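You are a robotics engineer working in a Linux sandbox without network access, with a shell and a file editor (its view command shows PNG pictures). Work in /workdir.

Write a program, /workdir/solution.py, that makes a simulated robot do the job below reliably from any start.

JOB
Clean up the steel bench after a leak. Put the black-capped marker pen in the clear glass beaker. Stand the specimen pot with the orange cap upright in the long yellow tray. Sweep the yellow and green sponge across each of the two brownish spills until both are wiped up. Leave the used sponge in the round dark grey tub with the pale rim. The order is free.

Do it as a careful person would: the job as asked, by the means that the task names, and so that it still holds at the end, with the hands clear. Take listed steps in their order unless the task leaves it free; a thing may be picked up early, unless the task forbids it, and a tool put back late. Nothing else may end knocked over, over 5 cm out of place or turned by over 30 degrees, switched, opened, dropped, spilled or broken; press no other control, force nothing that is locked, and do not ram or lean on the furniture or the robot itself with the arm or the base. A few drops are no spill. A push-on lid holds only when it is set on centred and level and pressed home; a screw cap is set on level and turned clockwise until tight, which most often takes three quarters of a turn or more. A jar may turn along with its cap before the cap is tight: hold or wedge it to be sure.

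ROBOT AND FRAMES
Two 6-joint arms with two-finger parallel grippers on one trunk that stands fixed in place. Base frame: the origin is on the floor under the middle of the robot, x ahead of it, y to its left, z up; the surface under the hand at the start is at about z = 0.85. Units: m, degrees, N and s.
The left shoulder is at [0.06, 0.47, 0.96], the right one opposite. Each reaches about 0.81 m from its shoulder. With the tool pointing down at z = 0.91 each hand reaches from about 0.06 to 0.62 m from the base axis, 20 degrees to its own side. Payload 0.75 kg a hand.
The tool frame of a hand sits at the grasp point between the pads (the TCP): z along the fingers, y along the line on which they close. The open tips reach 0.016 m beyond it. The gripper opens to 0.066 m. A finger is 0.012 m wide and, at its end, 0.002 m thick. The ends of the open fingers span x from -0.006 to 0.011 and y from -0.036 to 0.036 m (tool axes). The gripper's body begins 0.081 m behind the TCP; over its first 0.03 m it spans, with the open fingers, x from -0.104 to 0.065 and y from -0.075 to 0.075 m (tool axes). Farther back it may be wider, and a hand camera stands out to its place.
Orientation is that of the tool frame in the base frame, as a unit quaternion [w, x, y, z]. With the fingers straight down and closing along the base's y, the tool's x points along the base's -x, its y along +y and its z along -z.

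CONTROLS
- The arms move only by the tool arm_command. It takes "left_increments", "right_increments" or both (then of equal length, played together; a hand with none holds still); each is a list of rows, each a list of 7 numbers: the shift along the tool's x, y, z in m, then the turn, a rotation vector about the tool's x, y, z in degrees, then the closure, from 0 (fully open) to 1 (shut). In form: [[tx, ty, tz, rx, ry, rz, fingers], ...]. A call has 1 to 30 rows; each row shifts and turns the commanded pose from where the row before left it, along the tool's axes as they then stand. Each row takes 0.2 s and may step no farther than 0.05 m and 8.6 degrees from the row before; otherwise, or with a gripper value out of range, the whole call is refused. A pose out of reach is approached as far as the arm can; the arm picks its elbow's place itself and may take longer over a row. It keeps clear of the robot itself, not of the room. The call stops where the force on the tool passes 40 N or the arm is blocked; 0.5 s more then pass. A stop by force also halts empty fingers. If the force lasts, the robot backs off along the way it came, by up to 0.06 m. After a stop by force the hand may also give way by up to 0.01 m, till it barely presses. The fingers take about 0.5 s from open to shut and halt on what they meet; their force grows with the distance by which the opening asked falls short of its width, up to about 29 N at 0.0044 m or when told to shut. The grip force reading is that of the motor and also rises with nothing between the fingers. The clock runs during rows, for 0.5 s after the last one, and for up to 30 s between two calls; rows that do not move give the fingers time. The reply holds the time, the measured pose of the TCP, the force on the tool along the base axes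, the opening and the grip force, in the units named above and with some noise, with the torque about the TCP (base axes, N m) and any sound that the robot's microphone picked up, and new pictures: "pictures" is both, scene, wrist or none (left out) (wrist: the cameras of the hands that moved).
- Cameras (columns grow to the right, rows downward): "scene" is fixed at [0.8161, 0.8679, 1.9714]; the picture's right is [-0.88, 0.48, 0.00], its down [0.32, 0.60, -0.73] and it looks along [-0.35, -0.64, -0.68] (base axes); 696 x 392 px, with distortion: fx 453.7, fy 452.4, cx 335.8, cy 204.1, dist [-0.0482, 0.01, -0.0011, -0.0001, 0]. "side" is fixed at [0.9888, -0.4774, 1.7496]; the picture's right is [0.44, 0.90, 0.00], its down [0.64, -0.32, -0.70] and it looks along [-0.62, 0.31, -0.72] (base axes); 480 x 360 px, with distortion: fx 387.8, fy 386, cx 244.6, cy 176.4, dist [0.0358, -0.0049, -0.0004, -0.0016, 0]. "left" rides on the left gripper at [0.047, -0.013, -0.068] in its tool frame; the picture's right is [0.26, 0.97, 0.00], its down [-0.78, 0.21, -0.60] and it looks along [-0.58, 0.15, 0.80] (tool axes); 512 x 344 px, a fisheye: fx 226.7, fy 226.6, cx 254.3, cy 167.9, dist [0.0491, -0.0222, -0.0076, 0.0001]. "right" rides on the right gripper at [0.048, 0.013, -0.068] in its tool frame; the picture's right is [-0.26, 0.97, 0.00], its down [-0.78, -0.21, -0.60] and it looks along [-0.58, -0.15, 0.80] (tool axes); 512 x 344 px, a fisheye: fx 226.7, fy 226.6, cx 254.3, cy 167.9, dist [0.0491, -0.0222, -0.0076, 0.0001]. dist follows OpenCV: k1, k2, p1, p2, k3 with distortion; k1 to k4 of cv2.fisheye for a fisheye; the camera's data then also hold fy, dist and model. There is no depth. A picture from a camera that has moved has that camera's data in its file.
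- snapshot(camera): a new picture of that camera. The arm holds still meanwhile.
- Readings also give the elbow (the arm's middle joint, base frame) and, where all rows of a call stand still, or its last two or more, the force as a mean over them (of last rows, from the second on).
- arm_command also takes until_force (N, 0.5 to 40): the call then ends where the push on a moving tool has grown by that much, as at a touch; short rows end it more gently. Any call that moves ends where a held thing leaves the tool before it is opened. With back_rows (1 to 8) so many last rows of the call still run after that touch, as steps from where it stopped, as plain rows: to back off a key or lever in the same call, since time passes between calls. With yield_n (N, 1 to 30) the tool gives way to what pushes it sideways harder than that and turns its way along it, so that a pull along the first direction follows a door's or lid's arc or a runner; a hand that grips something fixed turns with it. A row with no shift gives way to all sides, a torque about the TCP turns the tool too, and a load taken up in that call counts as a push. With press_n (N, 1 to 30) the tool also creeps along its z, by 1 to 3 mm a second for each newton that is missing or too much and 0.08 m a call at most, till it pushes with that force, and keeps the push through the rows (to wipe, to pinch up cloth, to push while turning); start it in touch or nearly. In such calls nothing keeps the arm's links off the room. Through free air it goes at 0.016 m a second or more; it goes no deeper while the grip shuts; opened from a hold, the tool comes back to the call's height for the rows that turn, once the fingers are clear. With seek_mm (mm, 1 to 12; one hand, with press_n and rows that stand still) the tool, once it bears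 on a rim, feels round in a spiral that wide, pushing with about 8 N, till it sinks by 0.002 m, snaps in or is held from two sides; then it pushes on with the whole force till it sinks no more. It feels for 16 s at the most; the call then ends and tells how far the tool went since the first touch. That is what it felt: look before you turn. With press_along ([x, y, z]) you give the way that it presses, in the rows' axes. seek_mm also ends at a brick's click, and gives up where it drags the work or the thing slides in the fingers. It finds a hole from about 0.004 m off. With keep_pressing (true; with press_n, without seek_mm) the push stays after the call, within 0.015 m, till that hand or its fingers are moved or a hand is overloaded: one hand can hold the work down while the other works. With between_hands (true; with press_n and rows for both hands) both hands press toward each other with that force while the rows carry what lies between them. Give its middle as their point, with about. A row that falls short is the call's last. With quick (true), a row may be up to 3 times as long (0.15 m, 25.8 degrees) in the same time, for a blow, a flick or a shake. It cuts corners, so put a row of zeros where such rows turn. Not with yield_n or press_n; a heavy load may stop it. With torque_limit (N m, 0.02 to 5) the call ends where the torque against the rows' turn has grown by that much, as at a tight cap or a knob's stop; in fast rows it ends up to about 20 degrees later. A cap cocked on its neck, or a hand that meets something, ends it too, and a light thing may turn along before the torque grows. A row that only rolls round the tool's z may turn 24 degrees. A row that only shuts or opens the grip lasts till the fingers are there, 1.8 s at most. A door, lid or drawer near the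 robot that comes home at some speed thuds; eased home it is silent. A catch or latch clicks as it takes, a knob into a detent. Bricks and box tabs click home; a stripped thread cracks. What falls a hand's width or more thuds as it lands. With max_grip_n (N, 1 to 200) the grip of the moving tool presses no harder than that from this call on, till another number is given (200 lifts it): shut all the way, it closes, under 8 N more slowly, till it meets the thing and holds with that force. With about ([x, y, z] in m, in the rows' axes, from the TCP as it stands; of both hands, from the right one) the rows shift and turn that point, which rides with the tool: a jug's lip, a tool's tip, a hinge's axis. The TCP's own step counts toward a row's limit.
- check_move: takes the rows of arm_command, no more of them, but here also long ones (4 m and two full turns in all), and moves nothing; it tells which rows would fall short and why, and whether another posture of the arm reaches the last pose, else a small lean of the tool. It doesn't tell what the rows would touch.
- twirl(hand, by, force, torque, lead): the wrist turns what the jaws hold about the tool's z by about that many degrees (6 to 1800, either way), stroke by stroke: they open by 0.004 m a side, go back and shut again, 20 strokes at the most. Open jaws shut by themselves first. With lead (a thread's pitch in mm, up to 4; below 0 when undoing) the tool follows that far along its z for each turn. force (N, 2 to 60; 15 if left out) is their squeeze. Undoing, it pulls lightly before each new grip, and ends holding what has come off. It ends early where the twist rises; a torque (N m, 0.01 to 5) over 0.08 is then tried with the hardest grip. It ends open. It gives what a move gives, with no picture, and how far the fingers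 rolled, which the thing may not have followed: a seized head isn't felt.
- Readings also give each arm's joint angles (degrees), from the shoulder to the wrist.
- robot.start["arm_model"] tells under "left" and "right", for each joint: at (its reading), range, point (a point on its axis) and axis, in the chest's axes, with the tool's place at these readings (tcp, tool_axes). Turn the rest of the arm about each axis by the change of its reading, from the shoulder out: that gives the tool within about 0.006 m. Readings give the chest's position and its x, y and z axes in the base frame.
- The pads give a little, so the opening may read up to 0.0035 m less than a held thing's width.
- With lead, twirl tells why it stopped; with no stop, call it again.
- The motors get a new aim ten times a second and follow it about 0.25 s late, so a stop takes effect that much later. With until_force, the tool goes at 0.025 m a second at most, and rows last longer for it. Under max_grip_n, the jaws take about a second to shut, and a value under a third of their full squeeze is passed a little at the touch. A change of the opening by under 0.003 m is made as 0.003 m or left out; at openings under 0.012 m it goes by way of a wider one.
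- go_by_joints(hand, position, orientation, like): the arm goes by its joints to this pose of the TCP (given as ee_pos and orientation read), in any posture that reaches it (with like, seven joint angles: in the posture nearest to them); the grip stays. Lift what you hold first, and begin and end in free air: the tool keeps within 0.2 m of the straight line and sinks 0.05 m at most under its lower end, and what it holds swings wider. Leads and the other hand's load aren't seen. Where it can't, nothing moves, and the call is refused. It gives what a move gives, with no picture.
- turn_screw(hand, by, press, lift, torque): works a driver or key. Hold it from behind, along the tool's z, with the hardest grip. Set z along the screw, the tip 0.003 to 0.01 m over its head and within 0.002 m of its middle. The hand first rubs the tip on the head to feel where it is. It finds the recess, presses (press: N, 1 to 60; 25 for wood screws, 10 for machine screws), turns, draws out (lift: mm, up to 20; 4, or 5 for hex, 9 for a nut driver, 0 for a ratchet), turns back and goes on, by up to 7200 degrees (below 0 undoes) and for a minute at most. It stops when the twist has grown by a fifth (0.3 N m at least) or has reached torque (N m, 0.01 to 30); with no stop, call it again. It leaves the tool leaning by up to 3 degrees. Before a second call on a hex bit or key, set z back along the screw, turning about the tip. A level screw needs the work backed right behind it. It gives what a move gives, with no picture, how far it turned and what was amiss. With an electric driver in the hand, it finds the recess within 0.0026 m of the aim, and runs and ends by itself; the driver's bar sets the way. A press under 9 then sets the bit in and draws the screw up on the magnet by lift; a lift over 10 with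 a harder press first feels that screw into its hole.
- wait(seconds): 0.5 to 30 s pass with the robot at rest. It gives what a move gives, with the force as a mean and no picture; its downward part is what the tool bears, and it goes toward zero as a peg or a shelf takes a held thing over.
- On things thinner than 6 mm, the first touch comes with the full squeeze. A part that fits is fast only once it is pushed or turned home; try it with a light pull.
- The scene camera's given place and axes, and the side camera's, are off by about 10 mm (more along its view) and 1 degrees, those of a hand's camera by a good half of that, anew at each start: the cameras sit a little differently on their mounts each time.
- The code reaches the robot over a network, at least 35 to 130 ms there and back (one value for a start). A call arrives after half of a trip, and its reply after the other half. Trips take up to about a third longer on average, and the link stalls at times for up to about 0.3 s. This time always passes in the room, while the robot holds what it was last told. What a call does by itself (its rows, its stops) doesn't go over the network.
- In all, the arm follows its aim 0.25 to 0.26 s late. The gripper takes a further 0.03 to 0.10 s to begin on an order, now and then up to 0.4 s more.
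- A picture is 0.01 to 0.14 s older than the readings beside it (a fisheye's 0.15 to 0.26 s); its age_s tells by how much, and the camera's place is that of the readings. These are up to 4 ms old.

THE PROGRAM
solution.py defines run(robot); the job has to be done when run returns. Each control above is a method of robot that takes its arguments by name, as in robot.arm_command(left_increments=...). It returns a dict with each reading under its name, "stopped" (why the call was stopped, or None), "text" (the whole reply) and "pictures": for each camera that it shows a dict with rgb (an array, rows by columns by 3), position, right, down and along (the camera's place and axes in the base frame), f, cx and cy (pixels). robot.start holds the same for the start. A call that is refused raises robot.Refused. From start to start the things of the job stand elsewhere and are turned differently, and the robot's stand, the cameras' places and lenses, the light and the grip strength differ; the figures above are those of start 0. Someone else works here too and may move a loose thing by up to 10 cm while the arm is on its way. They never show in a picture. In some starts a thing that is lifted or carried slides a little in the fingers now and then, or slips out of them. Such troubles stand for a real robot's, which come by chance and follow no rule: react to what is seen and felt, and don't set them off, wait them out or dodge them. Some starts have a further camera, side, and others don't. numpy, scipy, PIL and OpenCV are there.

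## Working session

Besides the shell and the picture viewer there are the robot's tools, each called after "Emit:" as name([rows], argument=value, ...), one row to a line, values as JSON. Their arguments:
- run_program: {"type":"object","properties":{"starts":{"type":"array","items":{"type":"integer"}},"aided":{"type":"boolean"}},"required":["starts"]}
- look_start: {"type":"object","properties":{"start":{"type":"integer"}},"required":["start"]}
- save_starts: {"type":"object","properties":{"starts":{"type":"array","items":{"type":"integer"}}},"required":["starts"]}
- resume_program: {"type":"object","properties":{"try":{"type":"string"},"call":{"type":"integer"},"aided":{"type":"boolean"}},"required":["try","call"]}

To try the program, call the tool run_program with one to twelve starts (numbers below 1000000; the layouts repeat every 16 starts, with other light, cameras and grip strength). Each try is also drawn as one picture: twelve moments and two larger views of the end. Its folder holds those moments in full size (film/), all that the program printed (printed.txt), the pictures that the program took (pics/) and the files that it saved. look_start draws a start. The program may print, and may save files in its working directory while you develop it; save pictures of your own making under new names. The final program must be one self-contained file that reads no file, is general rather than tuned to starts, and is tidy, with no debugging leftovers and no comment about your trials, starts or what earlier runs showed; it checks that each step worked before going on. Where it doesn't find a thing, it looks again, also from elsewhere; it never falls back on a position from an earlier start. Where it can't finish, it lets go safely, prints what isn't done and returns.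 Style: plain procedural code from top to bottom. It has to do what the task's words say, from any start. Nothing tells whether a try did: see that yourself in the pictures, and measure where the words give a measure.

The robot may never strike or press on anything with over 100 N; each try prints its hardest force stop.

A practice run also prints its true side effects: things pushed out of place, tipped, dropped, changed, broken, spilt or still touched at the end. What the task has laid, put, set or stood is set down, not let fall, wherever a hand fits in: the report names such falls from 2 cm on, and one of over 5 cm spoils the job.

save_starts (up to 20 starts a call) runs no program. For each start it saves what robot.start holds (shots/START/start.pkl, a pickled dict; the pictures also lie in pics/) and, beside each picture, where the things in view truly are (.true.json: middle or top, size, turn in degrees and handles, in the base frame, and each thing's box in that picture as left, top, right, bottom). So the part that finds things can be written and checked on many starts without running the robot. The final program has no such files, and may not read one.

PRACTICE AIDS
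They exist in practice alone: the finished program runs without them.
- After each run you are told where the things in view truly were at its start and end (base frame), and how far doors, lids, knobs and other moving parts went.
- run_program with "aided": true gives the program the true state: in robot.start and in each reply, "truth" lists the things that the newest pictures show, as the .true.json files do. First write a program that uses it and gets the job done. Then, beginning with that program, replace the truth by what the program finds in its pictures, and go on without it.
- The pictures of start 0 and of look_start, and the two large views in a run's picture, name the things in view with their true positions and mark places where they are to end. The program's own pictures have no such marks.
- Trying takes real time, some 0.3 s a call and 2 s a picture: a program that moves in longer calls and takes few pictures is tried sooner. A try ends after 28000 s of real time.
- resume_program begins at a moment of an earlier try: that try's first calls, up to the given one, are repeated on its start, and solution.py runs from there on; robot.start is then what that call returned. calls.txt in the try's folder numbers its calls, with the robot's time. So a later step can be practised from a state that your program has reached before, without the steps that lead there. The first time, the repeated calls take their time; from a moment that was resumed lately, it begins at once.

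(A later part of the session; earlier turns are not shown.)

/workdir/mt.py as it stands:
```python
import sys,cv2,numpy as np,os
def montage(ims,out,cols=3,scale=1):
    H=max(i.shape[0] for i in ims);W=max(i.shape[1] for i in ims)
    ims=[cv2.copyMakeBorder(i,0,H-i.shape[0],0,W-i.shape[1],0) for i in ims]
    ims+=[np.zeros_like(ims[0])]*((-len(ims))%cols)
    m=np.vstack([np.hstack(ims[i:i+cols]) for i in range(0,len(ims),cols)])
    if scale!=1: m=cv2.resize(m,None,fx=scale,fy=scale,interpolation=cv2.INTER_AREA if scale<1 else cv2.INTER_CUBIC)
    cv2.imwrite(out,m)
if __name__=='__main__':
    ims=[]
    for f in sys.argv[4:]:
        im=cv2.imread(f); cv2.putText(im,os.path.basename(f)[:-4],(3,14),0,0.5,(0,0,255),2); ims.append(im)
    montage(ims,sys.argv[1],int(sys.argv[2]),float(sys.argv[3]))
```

```bash
cd /workdir; cat src/80_act.py
```

```text
# ---------------------------------------------------------------- going and looking

PARK = {'left': (np.array([0.32, 0.47, 1.14]), tool_axes(0, 0)), 'right': (np.array([0.32, -0.47, 1.14]), tool_axes(0, 0))}
SURVEY = {'right': ((0.3, -0.35, 10, 0), (0.3, -0.14, 20, 0), (0.38, -0.2, 15, 10)),    # x, y, heading, lean
          'left': ((0.3, 0.13, -20, 0), (0.39, 0.19, -15, 10), (0.37, 0.32, -10, 0), (0.44, 0.44, 0, 0), (0.29, 0.45, 0, 0))}


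def load_points(held):
    return None if held is None else held['centre'] + GRIP[held['form']]['shape'] @ held['axes'].T


def holder(name):
    return next((hand for hand in HANDS if rig[hand]['held'] and rig[hand]['held']['name'] == name), None)


def way_to(hand, pose):
    return route(hand, tcp(hand), pose, obstacles(), opening(hand), load_points(rig[hand]['held']))


def go(hand, pose):
    """Go round the obstacles to a pose, with the other arm out of the way."""
    other = HANDS[hand == 'left']
    if pose is not PARK[hand] and np.linalg.norm(tcp(other)[0] - PARK[other][0]) > 0.03:
        go(other, PARK[other])
    poses, room = way_to(hand, pose)
    if room < 0:
        raise Trouble('no clear way for the %s hand' % hand)
    move(hand, poses)


def go_to_best(hand, options):
    """Go to the cheapest of the options (cost, pose, details) to which there is a way. Returns its details.

    Poses from which the work has gone wrong before cost more.
    """
    def total(option):
        place, axes = option[1]
        return option[0] + 3 * sum(np.linalg.norm(place - p) < 0.03 and np.linalg.norm(axes - a) < 0.7 for p, a in rig['shunned'])

    for _, pose, details in sorted([option for option in options if option[0] < np.inf], key=total)[:12]:
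        if way_to(hand, pose)[1] > 0.003:
            rig['chosen'] = pose
            go(hand, pose)
            return details
    raise Trouble('no room for the %s hand to work in' % hand)


def look_at(hand, points, distance=0.17, unlike=None):
    """Take a picture from where the points are best in view, and not from a place near to unlike."""
    middle, options = points.mean(0), []
    blocks, load = obstacles(), load_points(rig[hand]['held'])
    for heading in bearing(middle - SHOULDER[hand]) + np.arange(-90, 91, 30):
        for lean in (-12, 0, 15, 30):
            for aside in (0.0, -0.1, 0.1) if rig[hand]['held'] else (0.0,):
                axes = tool_axes(heading, lean)
                pose = middle - axes @ [0, aside, distance], axes
                cost = strain(hand, [pose], blocks, opening(hand), load) + abs(lean) / 15
                cost += 20 * (1 - share_in_view(hand, pose, points)) + np.linalg.norm(axes - tcp(hand)[1]) / 2
                if unlike is not None:
                    cost += 60 * max(0.13 - np.linalg.norm(pose[0] - unlike), 0)
                options.append((cost, pose, None))
    go_to_best(hand, options)
    return look(hand)


def peer_at(hand, points):
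    """Take a picture from a pose near the present one at which the load hides least of the points."""
    (place, axes), options = tcp(hand), []
    heading, lean = heading_and_lean(axes)
    blocks, load = obstacles(), load_points(rig[hand]['held'])
    for shift in grid(np.arange(-0.08, 0.09, 0.04), np.arange(-0.08, 0.09, 0.04), [0.0, 0.05]):
        for change in (-30, -15, 0, 15, 30):
            pose = place + turn(2, heading) @ shift, tool_axes(heading, lean + change)
            cost = 20 * (1 - share_in_view(hand, pose, points)) + 20 * np.linalg.norm(shift) + abs(change) / 20
            options.append((cost, pose))
    options = sorted(options, key=lambda option: option[0])[:120]
    go_to_best(hand, [(cost + strain(hand, [pose], blocks, opening(hand), load), pose, None) for cost, pose in options])
    return look(hand)


def sweep(hand):
    """Pictures of the hand's half of the bench; the first ones also serve to measure how its camera sits."""
    pics, plain = [], [read_picture(rig['robot'].start['pictures'][hand])]
    aside = (0, 1, -1)[rig['surveys'] % 3]
    for x, y, heading, lean in SURVEY[hand]:
        go(hand, (np.array([x, y + 0.03 * aside, 1.13]), tool_axes(heading + 25 * aside, lean)))
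        plain.append(snapshot(hand))
        if not rig[hand]['measured'] and len(plain) > 2:
            rig[hand]['measured'] = measure_mount(hand, plain) > 0.8
        pics.append((plain[-1], rig['reply']))
    now = rig['reply']
    for pic, rig['reply'] in pics:
        attach_to_hand(pic, hand)
    rig['reply'] = now
    return [pic for pic, _ in pics]


def fixed_pictures():
    return [look(camera) for camera in rig['robot'].start['pictures'] if camera not in HANDS]


def survey(names):
    """Look over the whole bench, each time from other places, and place these things anew. Returns the pictures."""
    pics = sweep('right') + sweep('left') + fixed_pictures()
    rig['surveys'] += 1
    for name in names:
        agree(name, pics)
    return pics


def nearest_hand(point):
    return min(HANDS, key=lambda hand: np.linalg.norm(point[:2] - SHOULDER[hand][:2]))


def find_again(name):
    """Look for a thing round the place where it last was, then all over the bench."""
    if name in world:
        point = np.r_[world.pop(name)['centre'][:2], BENCH]
        hand = nearest_hand(point)
        pics = [look_at(hand, point + ring(0.09, count=12), 0.24)]
        pics.append(look_at(hand, point + ring(0.09, count=12), 0.24, tcp(hand)[0]))
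        agree(name, pics + fixed_pictures())
    if name not in world and rig['surveys'] < 7:
        survey([name])
    if name not in world:
        raise Trouble('the %s is nowhere to be seen' % name)


def locate(name):
    """A thing as it was last seen; one that has been missed is looked for first."""
    if name not in world or world[name].get('lost'):
        find_again(name)
    return world[name]


def confirmed(name, test):
    """Whether one of up to three pictures of a thing, taken from different places, passes the test."""
    hand = nearest_hand(locate(name)['centre'])
    for count in range(3):
        points = world[name]['centre'] + ring(0.04, count=8)
        pic = look_at(hand, points, 0.13, tcp(hand)[0]) if count else look(hand)
        if update(pic, name) and test(pic):
            return True
    return False


def is_inside(name, vessel, test):
    """Whether a thing that was last seen at a vessel, and is now neither held nor on the bench, shows in it."""
    thing = world.get(name, {})
    if holder(name) or not thing.get('lost') or vessel not in world or apart(thing, world[vessel]) > 0.15:
        return False
    thing['away'] = confirmed(vessel, test)
    return thing['away']


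def rim_of(name):
    return world[name]['centre'] + RIMS[name] @ turn(2, world[name]['yaw']).T


def home_in(hand, name, path_for):
    """From the first pose of a path to its second, which follow the thing as the hand's camera sees it.

    Where a load hides most of a vessel's rim, the hand first looks at it from aside.
    """
    held = rig[hand]['held']
    if held and share_in_view(hand, tcp(hand), rim_of(name)) < 0.45:
        if not update(peer_at(hand, rim_of(name)), name):
            world[name]['lost'] = True
            raise Trouble('the %s is not where it was' % name)
        go(hand, path_for(world[name])[0])
    for step in range(6):
        before = world[name]
        pic = look(hand)
        if held:
            measure_load(hand, pic)
        if not update(pic, name) and not (held and share_in_view(hand, tcp(hand), rim_of(name)) < 0.45):
            world[name]['lost'] = True
            raise Trouble('the %s is not where it was' % name)
        if not alike(before, world[name]) or (step and apart(before, world[name]) > 0.025):
            raise Trouble('the %s has been moved' % name)
        path = path_for(world[name])
        off = path[1][0] - tcp(hand)[0]
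        if step and np.linalg.norm(off[:2]) < 0.002 + 0.002 * step and abs(off[2]) < 0.01:
            return path
        reach(hand, path[1])
    raise Trouble('the hand does not come to rest over the %s' % name)


# ---------------------------------------------------------------- taking hold

# For each form: the opening on the way in and when shut, the squeeze, the opening read in a hold, its outer points.
POT_SHAPE = np.vstack([ring(0.021, (0.0065, -0.0065), 12), ring(0.017, (-0.035, -0.0645), 12)])
GRIP = {'pot': {'open': OPEN, 'shut': 0.0, 'force': 18, 'reads': (0.028, 0.047), 'shape': POT_SHAPE},
        'pen': {'open': 0.046, 'shut': 0.0, 'force': 22, 'reads': (0.011, 0.025),
                'shape': ring(0.009, np.linspace(-0.0675, 0.0675, 7), 6)[:, [2, 0, 1]]},
        'sponge': {'open': OPEN, 'shut': 0.038, 'force': 200, 'reads': (0.03, 0.05),
                   'shape': grid(np.linspace(-0.0475, 0.0475, 5), [-0.0325, 0, 0.0325], [-0.032, 0])},
        'sponge on edge': {'open': OPEN, 'shut': 0.014, 'force': 200, 'reads': (0.008, 0.028),
                           'shape': grid(np.linspace(-0.0475, 0.0475, 5), [-0.016, 0.016], [-0.065, -0.032, 0])}}


def grasps(form):
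    """Ways to take a thing: the heading from its own, the lean, how far ahead of its middle, and a cost."""
    if form == 'pot':
        return [{'turn': t, 'lean': lean, 'shift': 0.0, 'cost': abs(lean - 15) / 15}
                for t in range(0, 360, 15) for lean in (5, 15, 25, 35, 45)]
    if form == 'pen':
        return [{'turn': t, 'lean': lean, 'shift': shift, 'cost': abs(lean - 25) / 15 + t / 180}
                for t in (0, 180) for lean in (-15, 0, 10, 20, 30) for shift in (-0.05, -0.02, 0.02)]
    return [{'turn': t, 'lean': lean, 'shift': 0.0, 'side': side, 'cost': abs(lean - 20) / 15}
            for t in (0, 180) for lean in (0, 10, 20, 28, 36) for side in (-1, 1)]


def grasp_path(thing, grasp):
    """Two poses to look from, and the poses from there to the hold.

    The flat sponge is as wide as the open fingers. So the hand rolls aside, puts one finger down beside it, nudges it
    with that finger and meanwhile rolls level, which brings the other finger down clear of its edge.
    """
    heading = thing['yaw'] + grasp['turn']
    axes = tool_axes(heading, grasp['lean'])
    point = thing['centre'] + grasp['shift'] * along(heading)
    if thing['form'] != 'sponge':
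        depth, back = {'pot': (0.002, 0.042), 'pen': (0.009, 0.03), 'sponge on edge': (-0.022, 0.055)}[thing['form']]
        hold = point - axes @ [0.002, 0, depth], axes
        return [shifted(hold, back=back + 0.06), shifted(hold, back=back), hold]
    side, path = grasp['side'], []
    point = point + 0.008 * np.tan(np.radians(grasp['lean'])) * along(heading)
    for gap, depth, roll in ((0.008, -0.008, 18), (0.008, 0.008, 18), (-0.0015, 0.008, 16), (-0.001, 0.008, 9),
                             (-0.001, 0.008, 0), (-0.001, 0.019, 0)):
        rolled = Rotation.from_rotvec(np.radians(-side * roll) * along(heading)).as_matrix() @ axes
        tip = point + side * (0.0325 + gap) * along(heading + 90) - depth * UP
        path.append((tip - rolled @ [0.003, side * 0.034, TIP], rolled))
    return [shifted(path[-1], back=0.11)] + path


def hold_of(name, thing, pose):
    """A thing's pose in the axes of a tool that has shut on it."""
    heading = heading_and_lean(pose[1])[0]
    yaw = heading + 180 * round(wrap(thing['yaw'] - heading) / 180) * (SYMMETRY.get(thing['form']) == 360)
    return {'name': name, 'form': thing['form'], 'centre': (thing['centre'] - pose[0]) @ pose[1] * [1, 0, 1],
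            'axes': pose[1].T @ turn(2, yaw)}


def pose_with(held, centre, heading, lean):
    """The tool's pose that puts the middle of its load there."""
    axes = tool_axes(heading, lean)
    return centre - axes @ held['centre'], axes


def lean_for(up):
    """The lean at which this direction in the tool's axes points up."""
    return np.degrees(np.arctan2(-up[0], -up[2]))


def measure_load(hand, pic):
    """A pen can turn and slide in the fingers: fit it anew."""
    held, (place, axes) = rig[hand]['held'], tcp(hand)
    if held['name'] != 'pen':
        return
    local = dict(rig[hand]['view'], hidden=pic['fingers'])
    pivot, fits = np.array([0.002, 0, 0.01]), []
    for pitch in (0, -8, 8, -18, 18, -30, 30):
        centre = pivot + turn(1, pitch) @ (held['centre'] - pivot)
        fits.append(fit_outline(local, colour_score(pic, 'dark'), pen_outline, centre, turn(1, pitch) @ held['axes'],
                                [0.006, 0.002, 0.006, 2, 6, 2], (12, 7, 4, 2), 0.18))
    fit = max(fits, key=lambda f: f['support'] * f['in_view'])
    if fit['support'] > 0.6 and fit['in_view'] > 0.4:
        held.update(centre=fit['centre'], axes=fit['axes'])


def straddle(hand, grasp):
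    """Get the fingers down on both sides of the flat sponge. If the second one dents its top, nudge it again."""
    for stages in ((2, 3, 4, 5), (3, 3, 4, 5), (3, 3, 4, 5)):
        for stage in stages:
            move_through(hand, [grasp_path(world['sponge'], grasp)[stage]])
            fit = refresh(look(hand), 'sponge')
        if fit and fit['support'] > 0.9:
            break
    move_through(hand, [grasp_path(world['sponge'], grasp)[6]])


def pick(hand, name, options):
    """Take a thing with the best of these grasps (cost, grasp) and lift it."""
    form = world[name]['form']
    set_fingers(hand, GRIP[form]['open'])
    grasp = go_to_best(hand, [(cost, grasp_path(world[name], g)[0], g) for cost, g in options])
    path = home_in(hand, name, lambda thing: grasp_path(thing, grasp))
    if clearance(hand, path[2:], obstacles([name]), opening(hand)) < 0:
        raise Trouble('no room for the fingers at the %s' % name)
    if form == 'pen':
        move_through(hand, [shifted(path[2], up=0.008)])
        lower(hand, shifted(path[2], up=-0.014))
        move(hand, [shifted(tcp(hand), up=0.001)])
    elif form == 'sponge':
        straddle(hand, grasp)
    else:
        reach(hand, path[2])
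    set_fingers(hand, GRIP[form]['shut'], GRIP[form]['force'])
    rig[hand]['held'] = hold_of(name, world[name], tcp(hand))
    world[name]['away'] = True
    if not grips(hand):
        raise Trouble('the fingers missed the %s' % name)
    move_through(hand, [shifted(tcp(hand), up=0.045)])
    measure_load(hand, look(hand))


def let_go(hand):
    """Stop pressing, open the fingers, and note the thing where they held it."""
    follow(hand, [tcp(hand)])
    held, (place, axes) = rig[hand]['held'], tcp(hand)
    rig[hand]['held'] = None
    set_fingers(hand, OPEN)
    world[held['name']] = resting(held['form'], place + axes @ held['centre'], bearing((axes @ held['axes'])[:, 0]))


def sponge_clings(hand):
    """Whether foam shows right at a fingertip or fills much of the picture, and isn't the sponge lying below."""
    pic, (place, axes) = look(hand), tcp(hand)
    foam = np.float32(colour_score(pic, 'foam') > 0.55)
    beside = place + grid([0.003], [-0.03, 0.03], [0.012, 0.016, 0.02]) @ axes.T
    touching = sample(cv2.blur(foam, (7, 7)), project(pic, beside)[None]).max() > 0.5
    return (foam.mean() > 0.1 or touching) and not refresh(pic, 'sponge')


def shed_sponge(hand):
    """Let the sponge go. Foam catches on a finger that is drawn off slowly, so the hand is snatched away."""
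    held, low = rig[hand]['held'], tcp(hand)
    let_go(hand)
    for twist in (12, -12, 20, -20, None):
        away = 0.1 * unit(UP @ tcp(hand)[1] - UP)
        command(hand, [[*away.tolist(), 0.0, 0.0, 0.0, 0.0], [0.0] * 7], quick=True)
        if not sponge_clings(hand):
            return
        if twist:
            follow(hand, straight(tcp(hand), low) + straight(low, (low[0], turn(2, twist) @ low[1])), True)
    set_fingers(hand, GRIP[held['form']]['shut'])
    rig[hand]['held'] = held
    world['sponge']['away'] = True
    raise Trouble('the sponge clings to the fingers')


def set_down(hand, pose):
    """Lower the load until it rests at about this pose."""
    move_through(hand, [shifted(pose, up=0.016)])
    if not lower(hand, shifted(pose, up=-0.025)):
        raise Trouble('nothing bears the %s' % rig[hand]['held']['name'])


def put_on_bench(hand, spots):
    """Lay or stand the load at the best of these spots (cost, spot), and draw the hand away."""
    held = rig[hand]['held']
    pose = go_to_best(hand, [(extra + cost, shifted(pose, up=0.045), pose)
                             for extra, spot in spots for cost, pose in bench_poses(hand, held, spot)])
    set_down(hand, pose)
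    if held['name'] == 'sponge':
        shed_sponge(hand)
    else:
        let_go(hand)
        move_through(hand, [shifted(tcp(hand), back=0.04), shifted(tcp(hand), back=0.08, up=0.02)])


def bench_poses(hand, held, spot):
    """Poses, with their cost, that rest a load at a spot."""
    lean = lean_for(held['axes'][:, 2])
    if held['form'] == 'pot':
        headings = bearing(spot['centre'] - SHOULDER[hand]) + np.arange(-150, 151, 30)
    else:
        ahead = bearing((tool_axes(0, lean) @ held['axes'])[:, 0])
        headings = spot['yaw'] - ahead + np.arange(0, 360, SYMMETRY[held['form']])
    poses = [pose_with(held, spot['centre'], heading, lean) for heading in headings]
    blocks = obstacles([held['name']])
    return [(strain(hand, [pose, shifted(pose, back=0.08, up=0.02)], blocks, OPEN, load_points(held)), pose) for pose in poses]


def rated_grasps(hand, name, thing, use):
    """The grasps that are possible, cheapest first, with the cost of what is then done with that hold."""
    blocks, rated = obstacles([name]), []
    for grasp in grasps(thing['form']):
        path = grasp_path(thing, grasp)
        cost = grasp['cost'] + strain(hand, path[:3] + path[-1:], blocks, GRIP[thing['form']]['open'])
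        if cost < np.inf:
            rated.append((cost + use(hand, hold_of(name, thing, path[-1])), grasp))
    return sorted([option for option in rated if option[0] < np.inf], key=lambda option: option[0])


def remembered(use):
    """The same cost function, worked out once for each kind of hold."""
    known = {}

    def cost(hand, held):
        key = hand, tuple(np.round(held['centre'], 3) + 0), tuple(np.round(held['axes'][:, 0], 2) + 0)
        if key not in known:
            known[key] = use(hand, held)
        return known[key]
    return cost


def free_spots(name, hand):
    """Clear places on the bench that lie handy for this hand and near to the thing."""
    form, back = world[name]['form'], world['rack']['centre'][0] - 0.11
    points = grid(np.arange(world['front'], max(back, world['front'] + 0.01), 0.03), np.arange(-0.3, 0.5, 0.03), [HEIGHT[form]])
    gaps = np.min([footprint_gap(points, b) for b in obstacles([name])]
                  + [np.linalg.norm(points[:, None, :2] - spill[::9], axis=-1).min(1) + 0.02 for spill in world['spills']], 0)
    reaches = [np.linalg.norm((points - SHOULDER[h])[:, :2], axis=1) for h in (hand, nearest_hand(world[name]['centre']))]
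    costs = np.maximum(0.12 - gaps, 0) + sum(np.maximum(r - 0.52, 0) + np.maximum(0.3 - r, 0) for r in reaches)
    costs += 0.1 * np.linalg.norm(points - world[name]['centre'], axis=1)
    turns = (0, -35, 35, 90) if form in SYMMETRY else (0,)
    return [resting(form, points[i], bearing(points[i] - SHOULDER[hand]) + t)
            for i in np.argsort(costs)[:10] if gaps[i] > 0.07 for t in turns]


def spots_for(hand, name, use):
    """Free spots on the bench, each with the cost of taking the thing from there."""
    return [(min([cost for cost, _ in rated_grasps(hand, name, spot, use)], default=np.inf), spot)
            for spot in free_spots(name, hand)]


def take(hand, name, use):
    """Have a thing in this hand, in a hold that suits its use, and return that hold.

    If the thing lies badly for that, either hand first moves it to a better spot.
    """
    use, other = remembered(use), holder(name)
    if other == hand and use(hand, rig[hand]['held']) < 25:
        return rig[hand]['held']
    if other:
        put_on_bench(other, spots_for(hand, name, use))
    for _ in range(3):
        direct = rated_grasps(hand, name, locate(name), use)
        least, relay = direct[0][0] - 6 if direct else np.inf, None
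        for after, spot in spots_for(hand, name, use) if least > 2 else []:
            for carrier in HANDS if after < least else []:
                first = rated_grasps(carrier, name, world[name],
                                     remembered(lambda h, held: min(cost for cost, _ in bench_poses(h, held, spot))))
                if first and first[0][0] + after < least:
                    least, relay = first[0][0] + after, (carrier, first, spot)
        if relay is None:
            break
        pick(relay[0], name, relay[1])
        put_on_bench(relay[0], [(0, relay[2])])
    if not direct:
        raise Trouble('no way to take the %s' % name)
    pick(hand, name, direct)
    return rig[hand]['held']
```

```bash
cd /workdir; cat src/90_job.py; cat debug.py; cat lg.sh; cat pv.py
```

```text
# ---------------------------------------------------------------- the pot into the tray

def tray_path(held, tray, option):
    """Two poses to look from, and the pose at which the pot stands in the tray."""
    centre = tray['centre'] + option['shift'] * along(tray['yaw']) + (HEIGHT['pot'] + 0.004 - HEIGHT['tray']) * UP
    rest = pose_with(held, centre, tray['yaw'] + option['turn'], lean_for(held['axes'][:, 2]))
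    return [shifted(rest, up=0.04, back=0.06), shifted(rest, up=0.044), rest]


def tray_options(hand, held):
    """The hand stands a little askew to the tray, so that its camera sees both long edges past the pot."""
    blocks, options = obstacles(['pot', 'tray']), []
    for shift in (-0.07, -0.035, 0.0, 0.035, 0.07):
        for t in range(0, 360, 20):
            option = {'shift': shift, 'turn': t}
            path = tray_path(held, world['tray'], option)
            cost = strain(hand, path, blocks, OPEN, load_points(held)) + 20 * abs(shift) + abs(abs(wrap(t, 180)) - 40) / 20
            options.append((cost, path[0], option))
    return options


def stand_pot_in_tray():
    hand = nearest_hand(locate('tray')['centre'])
    held = take(hand, 'pot', lambda h, held: min(option[0] for option in tray_options(h, held)))
    option = go_to_best(hand, tray_options(hand, held))
    path = home_in(hand, 'tray', lambda tray: tray_path(held, tray, option))
    if lower(hand, shifted(path[2], up=0.022)):
        raise Trouble('the pot met the rim of the tray')
    set_down(hand, path[2])
    let_go(hand)
    move_through(hand, [shifted(tcp(hand), back=0.09)])


def within_tray(pot):
    return footprint_gap(pot['centre'], block(world['tray']['centre'], 0, 0, (0.117, 0.0275), world['tray']['yaw'])) < -0.005


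def pot_is_in_tray():
    if holder('pot') or 'tray' not in world or not within_tray(locate('pot')):
        return False
    if confirmed('tray', lambda pic: refresh(pic, 'pot') and within_tray(world['pot'])):
        return True
    world['pot']['lost'] = True
    return False


# ---------------------------------------------------------------- the pen into the beaker

def beaker_path(held, beaker, option):
    """Two poses to look from, then the pen's low end just inside the beaker, then on its floor."""
    down = held['axes'][:, 0] * np.sign(held['axes'][:, 0] @ (held['centre'] - [0, 0, 0.01]))
    end = dict(held, centre=held['centre'] + 0.0675 * down)
    lean = lean_for(-down) + option['tilt']
    foot = 0.044 * np.tan(np.radians(option['tilt'])) * along(option['heading']) - 0.087 * UP
    return [pose_with(end, beaker['centre'] + offset, option['heading'], lean)
            for offset in (0.045 * UP, 0.018 * UP, -0.012 * UP, foot)]


def beaker_options(hand, held):
    blocks, options = obstacles(['pen', 'beaker']), []
    if np.linalg.norm(held['centre']) < 0.035:
        return [(np.inf, None, None)]
    for heading in range(0, 360, 15):
        for tilt in (0, 8, 16):
            option = {'heading': heading, 'tilt': tilt}
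            path = beaker_path(held, world['beaker'], option)
            cost = strain(hand, path + [shifted(path[-1], back=0.07)], blocks) + abs(tilt - 8) / 8
            options.append((cost, path[0], option))
    return options


def put_pen_in_beaker():
    hand = nearest_hand(locate('beaker')['centre'])
    held = take(hand, 'pen', lambda h, held: min(option[0] for option in beaker_options(h, held)))
    option = go_to_best(hand, beaker_options(hand, held))
    path = home_in(hand, 'beaker', lambda beaker: beaker_path(held, beaker, option))
    if lower(hand, path[2]):
        raise Trouble('the pen met the rim of the beaker')
    set_down(hand, path[3])
    let_go(hand)
    world['pen']['lost'] = world['beaker']['filled'] = True
    move_through(hand, [shifted(tcp(hand), back=0.07), shifted(tcp(hand), back=0.07, up=0.07)])


def pen_leans_in_beaker(pic):
    for yaw in range(0, 360, 45):
        for tilt in (-62, 118):
            centre = world['beaker']['centre'] + 0.011 * along(yaw) - 0.025 * UP
            fit = fit_outline(pic, colour_score(pic, 'dark'), pen_outline, centre, turn(2, yaw) @ turn(1, tilt),
                              [0.008, 0.008, 0.004, 8, 8, 8], (16, 9, 6, 3, 2), 0.18)
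            if fit['support'] > 0.7 and fit['in_view'] > 0.5 and looks_like_pen(pic, fit):
                return True
    return False


def pen_is_in_beaker():
    return is_inside('pen', 'beaker', pen_leans_in_beaker)


# ---------------------------------------------------------------- wiping

def strokes(hand, held, spill):
    """Arcs round the shoulder, side by side, that cover a spill and keep clear of the things. Also their cost."""
    offsets = spill - SHOULDER[hand][:2]
    radii, bearings = np.linalg.norm(offsets, axis=1), bearing(offsets.T)
    lean, blocks, load = lean_for(held['axes'][:, 2]), obstacles(['sponge']), load_points(held)
    half = max(np.ptp(radii) / 2 - 0.02, 0.008)
    arcs, total = [], 0.0
    for radius in (radii.min() + radii.max()) / 2 + np.linspace(-half, half, 2 + int(half / 0.035)):
        runs, angles = [[]], np.arange(bearings.min() - 1.5 / radius, bearings.max() + 2 / radius, 0.5 / radius)
        for angle in angles:
            pose = pose_with(held, np.r_[SHOULDER[hand][:2] + radius * along(angle)[:2], HEIGHT[held['form']]], angle, lean)
            if clearance(hand, [pose], blocks, GRIP[held['form']]['shut'], load) > 0.012:
                runs[-1].append(pose)
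            else:
                runs.append([])
        arc = max(runs, key=len)
        if len(arc) > 1:
            arcs.append(arc)
            total += strain(hand, arc[:1], []) + 10 * (1 - len(arc) / len(angles))
        else:
            total += 30
    return arcs, total


def wipe(hand, spill):
    """Press the sponge lightly on the bench and sweep it to and fro along each arc."""
    depth = None
    for arc in strokes(hand, rig[hand]['held'], spill)[0]:
        go(hand, shifted(arc[0], up=0.03))
        if depth is None:
            set_down(hand, arc[0])
            depth = tcp(hand)[0][2] - arc[0][0][2] - 0.004
        poses = [shifted(pose, up=depth) for pose in arc[:-1:2] + arc[-1:]]
        for stroke in (poses, poses[-2::-1], poses[1:], poses[-2::-1]):
            move(hand, stroke, pressing=True)
        move_through(hand, [shifted(poses[0], up=0.035)])


def remains(hand, spill):
    """What two pictures from different sides still show of a spill, as points, or None."""
    points = np.column_stack([spill, np.full(len(spill), BENCH)])[::5]
    pics = [look_at(hand, points, 0.15)]
    pics.append(look_at(hand, points, 0.15, tcp(hand)[0]))
    left = [p['points'] for pic in pics for p in stains(pic, 0.3, 0.00002)
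            if np.linalg.norm(spill - p['middle'], axis=1).min() < 0.03]
    return np.vstack(left) if left else None


def wipe_spills():
    """Each spill is wiped by the nearer arm, the left one first, until the pictures show nothing of it."""
    failed = False
    for spill in sorted(world['spills'], key=lambda spill: -spill[:, 1].mean()):
        hand = nearest_hand(spill.mean(0))
        mine = [s for s in world['spills'] if nearest_hand(s.mean(0)) == hand]
        take(hand, 'sponge', lambda h, held: sum(strokes(h, held, s)[1] for s in mine))
        left = spill
        for _ in range(3):
            wipe(hand, left)
            left = remains(hand, spill)
            if left is None:
                world['spills'] = [s for s in world['spills'] if s is not spill]
                world['wiped'] += 1
                break
        failed = failed or left is not None
    if failed:
        raise Trouble('some of a spill is still there')


def spills_are_wiped():
    return world['wiped'] == 2


# ---------------------------------------------------------------- the sponge into the tub

def tub_path(tub, heading):
    """Two poses to look from, then the lowest pose in the tub's mouth at which the hand still clears its rim."""
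    return [(tub['centre'] + 0.008 * along(heading) + up * UP, tool_axes(heading, 0)) for up in (0.09, 0.06, -0.07)]


def tub_options(hand):
    blocks, options = obstacles(['sponge', 'tub']), []
    for heading in range(0, 360, 15):
        path = tub_path(world['tub'], heading)
        cost = strain(hand, path, blocks) + abs(wrap(heading - bearing(path[0][0] - SHOULDER[hand]))) / 90
        options.append((cost, path[0], heading))
    return options


def leave_sponge_in_tub():
    hand = nearest_hand(locate('tub')['centre'])
    take(hand, 'sponge', lambda h, held: 0.0)
    heading = go_to_best(hand, tub_options(hand))
    path = home_in(hand, 'tub', lambda tub: tub_path(tub, heading))
    move_through(hand, [shifted(path[2], up=0.02)])
    lower(hand, path[2])
    shed_sponge(hand)
    world['sponge']['lost'] = True
    move_through(hand, [path[0]])


def sponge_lies_in_tub(pic):
    """Green or yellow shows on the tub's floor, and not between the fingers."""
    score = np.maximum(colour_score(pic, 'green'), colour_score(pic, 'yellow')) > 0.5
    mouth = covered(pic, world['tub']['centre'] + TUB_MOUTH, 0)
    return (score & mouth).sum() > 0.03 * mouth.sum() and score.mean() < 0.12


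def sponge_is_in_tub():
    return is_inside('sponge', 'tub', sponge_lies_in_tub)


# ---------------------------------------------------------------- the job

def look_round():
    pics = survey(SURE)
    world['spills'] = find_spills(pics)
    world['front'] = min([world[name]['centre'][0] for name in SURE if name in world], default=0.3) + 0.02


def all_is_seen():
    return all(name in world for name in SURE) and len(world['spills']) == 2


def back_off():
    """After trouble: open a hand that has lost its load, and lift both hands clear."""
    for hand in HANDS:
        if rig[hand]['held'] and not grips(hand):
            name = rig[hand]['held']['name']
            let_go(hand)
            world[name]['lost'] = True
        place, axes = tcp(hand)
        if place[2] < 1.05:
            polar = to_polar(hand, (place, axes))
            low = within_reach(hand, polar + [0, 0, 0.05, 0, 0])
            high = within_reach(hand, polar + [0, 0, max(0.1, 1.03 - place[2]), 0, 0])
            follow(hand, swing(hand, [polar, low, high]))


def attempt(is_done, step, tries=6):
    """Repeat a step until its check holds."""
    for count in range(tries + 1):
        try:
            if is_done():
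                return True
            if count < tries:
                step()
        except Trouble as trouble:
            print('Trouble:', trouble)
            rig['shunned'].append(rig['chosen'])
            back_off()
    return False


def hands_are_empty():
    return not any(rig[hand]['held'] for hand in HANDS)


def empty_hands():
    for hand in HANDS:
        if rig[hand]['held']:
            spots = free_spots(rig[hand]['held']['name'], hand)
            put_on_bench(hand, [(0.1 * rank, spot) for rank, spot in enumerate(spots)])


def hands_are_parked():
    return all(np.linalg.norm(tcp(hand)[0] - PARK[hand][0]) < 0.03 for hand in HANDS)


def park_hands():
    for hand in HANDS:
        go(hand, PARK[hand])


def run(robot):
    rig.update(robot=robot, reply=robot.start, shunned=[], chosen=PARK['left'], surveys=0)
    for hand in HANDS:
        rig[hand] = {'lag': np.array([0, -0.3, -0.2, 0, -0.4, 0]), 'closure': 0.0, 'held': None,
                     'mount': (np.zeros(3), np.eye(3)), 'measured': False}
    world.clear()
    world.update(spills=[], wiped=0)
    attempt(all_is_seen, look_round, 3)

    steps = {'standing the pot in the tray': (pot_is_in_tray, stand_pot_in_tray),
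             'putting the pen in the beaker': (pen_is_in_beaker, put_pen_in_beaker),
             'wiping up the spills': (spills_are_wiped, wipe_spills),
             'leaving the sponge in the tub': (sponge_is_in_tub, leave_sponge_in_tub)}
    done = dict.fromkeys(steps, False)

    # The second round checks everything once more and redoes what is amiss. Until then the sponge waits for the wiping.
    for last_round in (False, True) if 'rack' in world else ():
        for words, (is_done, step) in steps.items():
            if last_round or step is not leave_sponge_in_tub or spills_are_wiped():
                done[words] = attempt(is_done, step)
            if not done[words]:
                attempt(hands_are_empty, empty_hands, 3)
    attempt(hands_are_parked, park_hands, 3)
    for words in steps:
        if not done[words]:
            print('Not done:', words)
import pickle, time, traceback, copy
np.set_printoptions(linewidth=200, suppress=True, precision=4)
_log = open('log.txt', 'w'); _pics = []; _T = {}
def _p(*a):
    print('%6.1f' % rig['reply']['time_s'], *a, file=_log, flush=True)
def _r(x): return np.round(np.asarray(x, float), 4).tolist()
def _wrap(name, before=None, after=None):
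    f = globals()[name]
    def g(*a, **k):
        if before: before(*a, **k)
        t = time.process_time(); r = f(*a, **k)
        if after: after(r, time.process_time() - t, *a, **k)
        return r
    g.__name__ = name; globals()[name] = g
def _pose(p): return '%s hl %s' % (_r(p[0]), np.round(heading_and_lean(p[1])).tolist())
def _thing(t): return t and '%s yaw %.0f sup %.2f view %.2f' % (_r(t['centre']), t['yaw'], t.get('support', 0), t.get('in_view', 0))
_snap = snapshot
def snapshot(camera):
    rig['reply'] = rig['robot'].wait(seconds=0.5)
    r = rig['robot'].snapshot(camera=camera)
    for t in r.get('truth', []): _T[t['name']] = t
    raw = r['pictures'][camera]
    _pics.append(dict(camera=camera, raw={k: v for k, v in raw.items() if k != 'rgb'}, png=cv2.imencode('.png', raw['rgb'])[1], reply={k: v for k, v in rig['reply'].items() if k != 'pictures'},
                      world=copy.deepcopy(world), arms={h: copy.deepcopy({k: v for k, v in rig[h].items() if k != 'view'}) for h in HANDS}, truth=dict(_T)))
    _p('  pic', len(_pics) - 1, camera)
    return read_picture(raw)
_wrap('agree', after=lambda r, t, n, pics: _p('agree', n, _thing(world.get(n)), '%.1fs' % t))
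_wrap('find_spills', after=lambda r, t, pics: _p('spills', [(_r(s.mean(0)), len(s) * 4) for s in r]))
_wrap('refresh', after=lambda r, t, pic, target: _p('  update', target, _thing(r), 'tcp', pic['hand'] and _pose(tcp(pic['hand']))))
_wrap('go', before=lambda h, p: _p('go', h, _pose(p)))
_wrap('route', after=lambda r, t, *a: (r[1] < 0.012 or t > 2) and _p('  route room %.3f n %d %.1fs' % (r[1], len(r[0]), t)))
_wrap('go_to_best', after=lambda r, t, h, o: _p('  chose', r, 'cost %.1f' % min(x[0] for x in o)))
_wrap('lower', after=lambda r, t, h, p: _p('  lower', r, 'at', _r(tcp(h)[0]), 'goal', _r(p[0]), 'F', rig['reply'][h + '_contact_force']))
_wrap('command', after=lambda r, t, h, rows, **k: r and _p('  STOP', h, r, 'w', opening(h), rig['reply'][h + '_grasp_force']))
_wrap('set_fingers', after=lambda r, t, h, *a: _p('  fingers', h, a, opening(h), rig['reply'][h + '_grasp_force']))
_wrap('measure_load', after=lambda r, t, h, pic: _p('  load', _r(rig[h]['held']['centre']), _r(rig[h]['held']['axes'][:, 0]), 'w', opening(h), rig['reply'][h + '_grasp_force']))
_wrap('pick', before=lambda h, n, o: _p('PICK', h, n, _thing(world[n]), '%.1f' % o[0][0]))
_wrap('put_on_bench', before=lambda h, s: _p('PUT', h, len(s), _thing(min(s, key=lambda x: x[0])[1]) if s else None))
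_wrap('wipe', before=lambda h, s: _p('WIPE', h, _r(s.mean(0)), len(s) * 4))
_wrap('remains', after=lambda r, t, h, s: _p('  remains', r is not None and (_r(r.mean(0)), len(r) * 4)))
_wrap('find_again', before=lambda n: _p('FIND', n))
_wrap('back_off', before=lambda: _p('TROUBLE', traceback.format_exc().strip().splitlines()[-1]))
_wrap('attempt', before=lambda d, s, *a: _p('STEP', s.__name__), after=lambda r, t, d, s, *a: _p('END', s.__name__, r, 'cpu %.0f real %.0f' % (t, time.time() - _t0)))
_t0 = time.time()
_wrap('confirmed', after=lambda r, t, n, test: _p('  confirmed', n, r))
_wrap('sponge_clings', after=lambda r, t, h: _p('  clings', r))
_run = run
def run(robot):
    try: _run(robot)
    finally: pickle.dump(_pics, open('pics.pkl', 'wb'))
#!/bin/bash
# lg.sh RUN from to : compact log
awk -v a=$2 -v b=$3 '$1>=a && $1<=b' runs/$1*/log.txt | sed 's/<run_path>.Trouble: //; s/stopped in row \([0-9]*\) (.* hand): the held thing left the tool; the commanded pose is now the measured one/left-tool r\1/; s/ sup 0.00 view 0.00//; s/\([0-9]\.[0-9][0-9][0-9]\)[0-9]*/\1/g; s/, /,/g; s/\.0\([],]\)/\1/g' | tr -s ' ' | awk '/ pic /{p=" (p"$3")";next} /left-tool/{n++;next} / load /&&!ENVIRON["L"]{next} {print $0 p (n?" ["n" stops]":""); p="";n=0}' | cut -c1-${W:-140}
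"""pv.py RUN idx... : show logged pictures with masks and the world as the program had it"""
import pickle,glob,sys,copy,numpy as np,cv2
import lib as S
from mt import montage
from ev import draw
np.set_printoptions(linewidth=200,suppress=True,precision=4)
_c={}
def rec(run):
    f=glob.glob('runs/%s*/pics.pkl'%run)[0]
    if f not in _c: _c[f]=pickle.load(open(f,'rb'))
    return _c[f]
def get(run,i,mounts=None):
    R=rec(run); r=R[i]
    S.world.clear(); S.world.update(copy.deepcopy(r['world']))
    S.rig['reply']=r['reply']
    for n in S.SURE:
        if n in S.world: S.world[n].setdefault('form',n)
    for h in S.HANDS: S.rig[h]=copy.deepcopy(r['arms'][h]); S.rig[h]['mount']=R[-1]['arms'][h]['mount']
    for h in S.HANDS:
        if S.rig[h]['held']: S.rig[h]['held'].setdefault('form',S.rig[h]['held']['name'])
    p=S.read_picture(dict(r['raw'],rgb=cv2.imdecode(r['png'],1)))
    if r['camera'] in S.HANDS: S.attach_to_hand(p,r['camera'])
    p['tag']='%s %d %s t%.0f'%(run,i%len(R),r['camera'],r['reply']['time_s']); p['truth']=r['truth']
    return p
if __name__=='__main__':
    ims=[];run=None;scale=1;cols=3;plain=False
    for a in sys.argv[1:]:
        if a.startswith('x'): scale=float(a[1:]); continue
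        if a.startswith('c'): cols=int(a[1:]); continue
        if a=='plain': plain=True; continue
        if '_' in a: run=a; continue
        p=get(run,int(a))
        fits=[(n,dict(centre=w['centre'],axes=S.turn(2,w['yaw']),support=0)) for n,w in S.world.items() if n in S.SURE and not w.get('away')]
        if plain: fits=[]; p['hidden']=p['hidden']&False
        ims.append(draw(p,[f for f in fits if (np.abs(S.project(p,f[1]['centre'])-[256,172])<[330,260]).all()],scale))
    montage(ims,'v/a.png',min(cols,len(ims)),1)
```

```bash
cd /workdir; L=1 W=170 ./lg.sh 022_start8 110 230; python3 pv.py plain 022_start8 19 20 21 22 23 24
```

```text
 110.4 load [-0.001,-0,-0.002] [-0.824,0,0.565] w 0.038 15.9 (p15)
 110.4 update tray [0.390,0.419,0.892] yaw 73 sup 0.89 view 0.44 tcp [0.390,0.419,0.967] hl [113,35]
 118.6 lower False at [0.388,0.420,0.944] goal [0.390,0.419,0.944] F [3.1,-1.7,4.2]
 125.7 lower True at [0.389,0.420,0.919] goal [0.390,0.419,0.897] F [-0.7,-2.1,17.2]
 127.9 fingers left (0.066,) 0.065 0.1
 130.5 update tray [0.386,0.415,0.894] yaw 73 sup 0.83 view 0.79 tcp [0.409,0.370,0.991] hl [113,35] (p16)
 130.5 update pot [0.388,0.419,0.924] yaw 0 sup 1.00 view 1.00 tcp [0.409,0.370,0.991] hl [113,35]
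 130.5 confirmed tray True
 130.5 END stand_pot_in_tray True cpu 12 real 774
 130.5 STEP put_pen_in_beaker
 130.5 PICK left pen [0.456,0.085,0.859] yaw -5 0.6
 134.6 fingers left (0.046,) 0.045 0.1
 134.6 go left [0.374,0.092,0.952] hl [-5,20]
 142.1 chose {'turn': 0,'lean': 20,'shift': -0.05,'cost': 0.333} cost 0.6
 143.2 update pen [0.458,0.087,0.858] yaw -3 sup 0.93 view 1.00 tcp [0.375,0.092,0.949] hl [-5,20] (p17)
 150.2 update pen [0.458,0.085,0.860] yaw -3 sup 0.87 view 1.00 tcp [0.398,0.089,0.897] hl [-3,20] (p18)
 155.9 lower True at [0.408,0.088,0.867] goal [0.407,0.088,0.855] F [-3.1,2.1,12.2]
 158.9 fingers left (0,22) 0.015 18.9
 161.1 load [-0.047,0.002,0.015] [-0.963,0.061,0.259] w 0.015 18.7 (p19)
 161.1 go left [0.431,0.215,1.106] hl [75,-67]
 167.7 chose {'heading': 75,'tilt': 8} cost 0.0
 167.7 go left [0.414,0.302,1.107] hl [75,-37]
 169.4 chose None cost 3.3
 170.4 update beaker [0.423,0.229,0.943] yaw 0 sup 0.94 view 0.85 tcp [0.412,0.300,1.110] hl [75,-37] (p20)
 170.4 go left [0.426,0.214,1.104] hl [75,-67]
 173.9 load [-0.048,0.006,0.003] [-0.984,0.139,0.103] w 0.015 18.9 (p21)
 173.9 update beaker None tcp [0.426,0.213,1.098] hl [75,-67]
 177.9 load [-0.048,0.006,0.003] [-0.984,0.139,0.103] w 0.015 18.3 (p22)
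 177.9 update beaker [0.424,0.228,0.947] yaw 0 sup 1.00 view 0.35 tcp [0.434,0.208,1.073] hl [75,-76]
 186.2 lower False at [0.435,0.207,1.046] goal [0.434,0.207,1.048] F [3.4,0.5,5]
 191.4 lower True at [0.437,0.211,0.978] goal [0.436,0.213,0.948] F [1.8,1.7,13.5]
 193.8 fingers left (0.066,) 0.065 0.0
 197.0 update beaker [0.425,0.243,0.951] yaw 0 sup 0.96 view 1.00 tcp [0.454,0.278,1.061] hl [76,-77] (p23)
 197.0 go left [0.391,0.188,1.063] hl [58,30]
 204.6 chose None cost 4.3
 205.6 update beaker [0.429,0.248,0.946] yaw 0 sup 0.68 view 1.00 tcp [0.390,0.186,1.067] hl [58,29] (p24)
 205.6 go left [0.443,0.271,1.073] hl [59,-12]
 210.8 chose None cost 3.1
 211.8 update beaker [0.429,0.242,0.945] yaw 0 sup 0.95 view 1.00 tcp [0.444,0.273,1.074] hl [59,-12] (p25)
 211.8 confirmed beaker False
 211.8 FIND pen
 211.8 go left [0.433,0.219,1.09] hl [56,0]
 214.8 chose None cost 3.7
 215.9 go left [0.325,0.167,1.057] hl [26,30] (p26)
 218.3 chose None cost 4.5
 221.8 agree pen None 3.3s (p29)
 221.8 go right [0.3,-0.32,1.13] hl [35,0]
 221.8 go left [0.32,0.47,1.14] hl [0,0]
```

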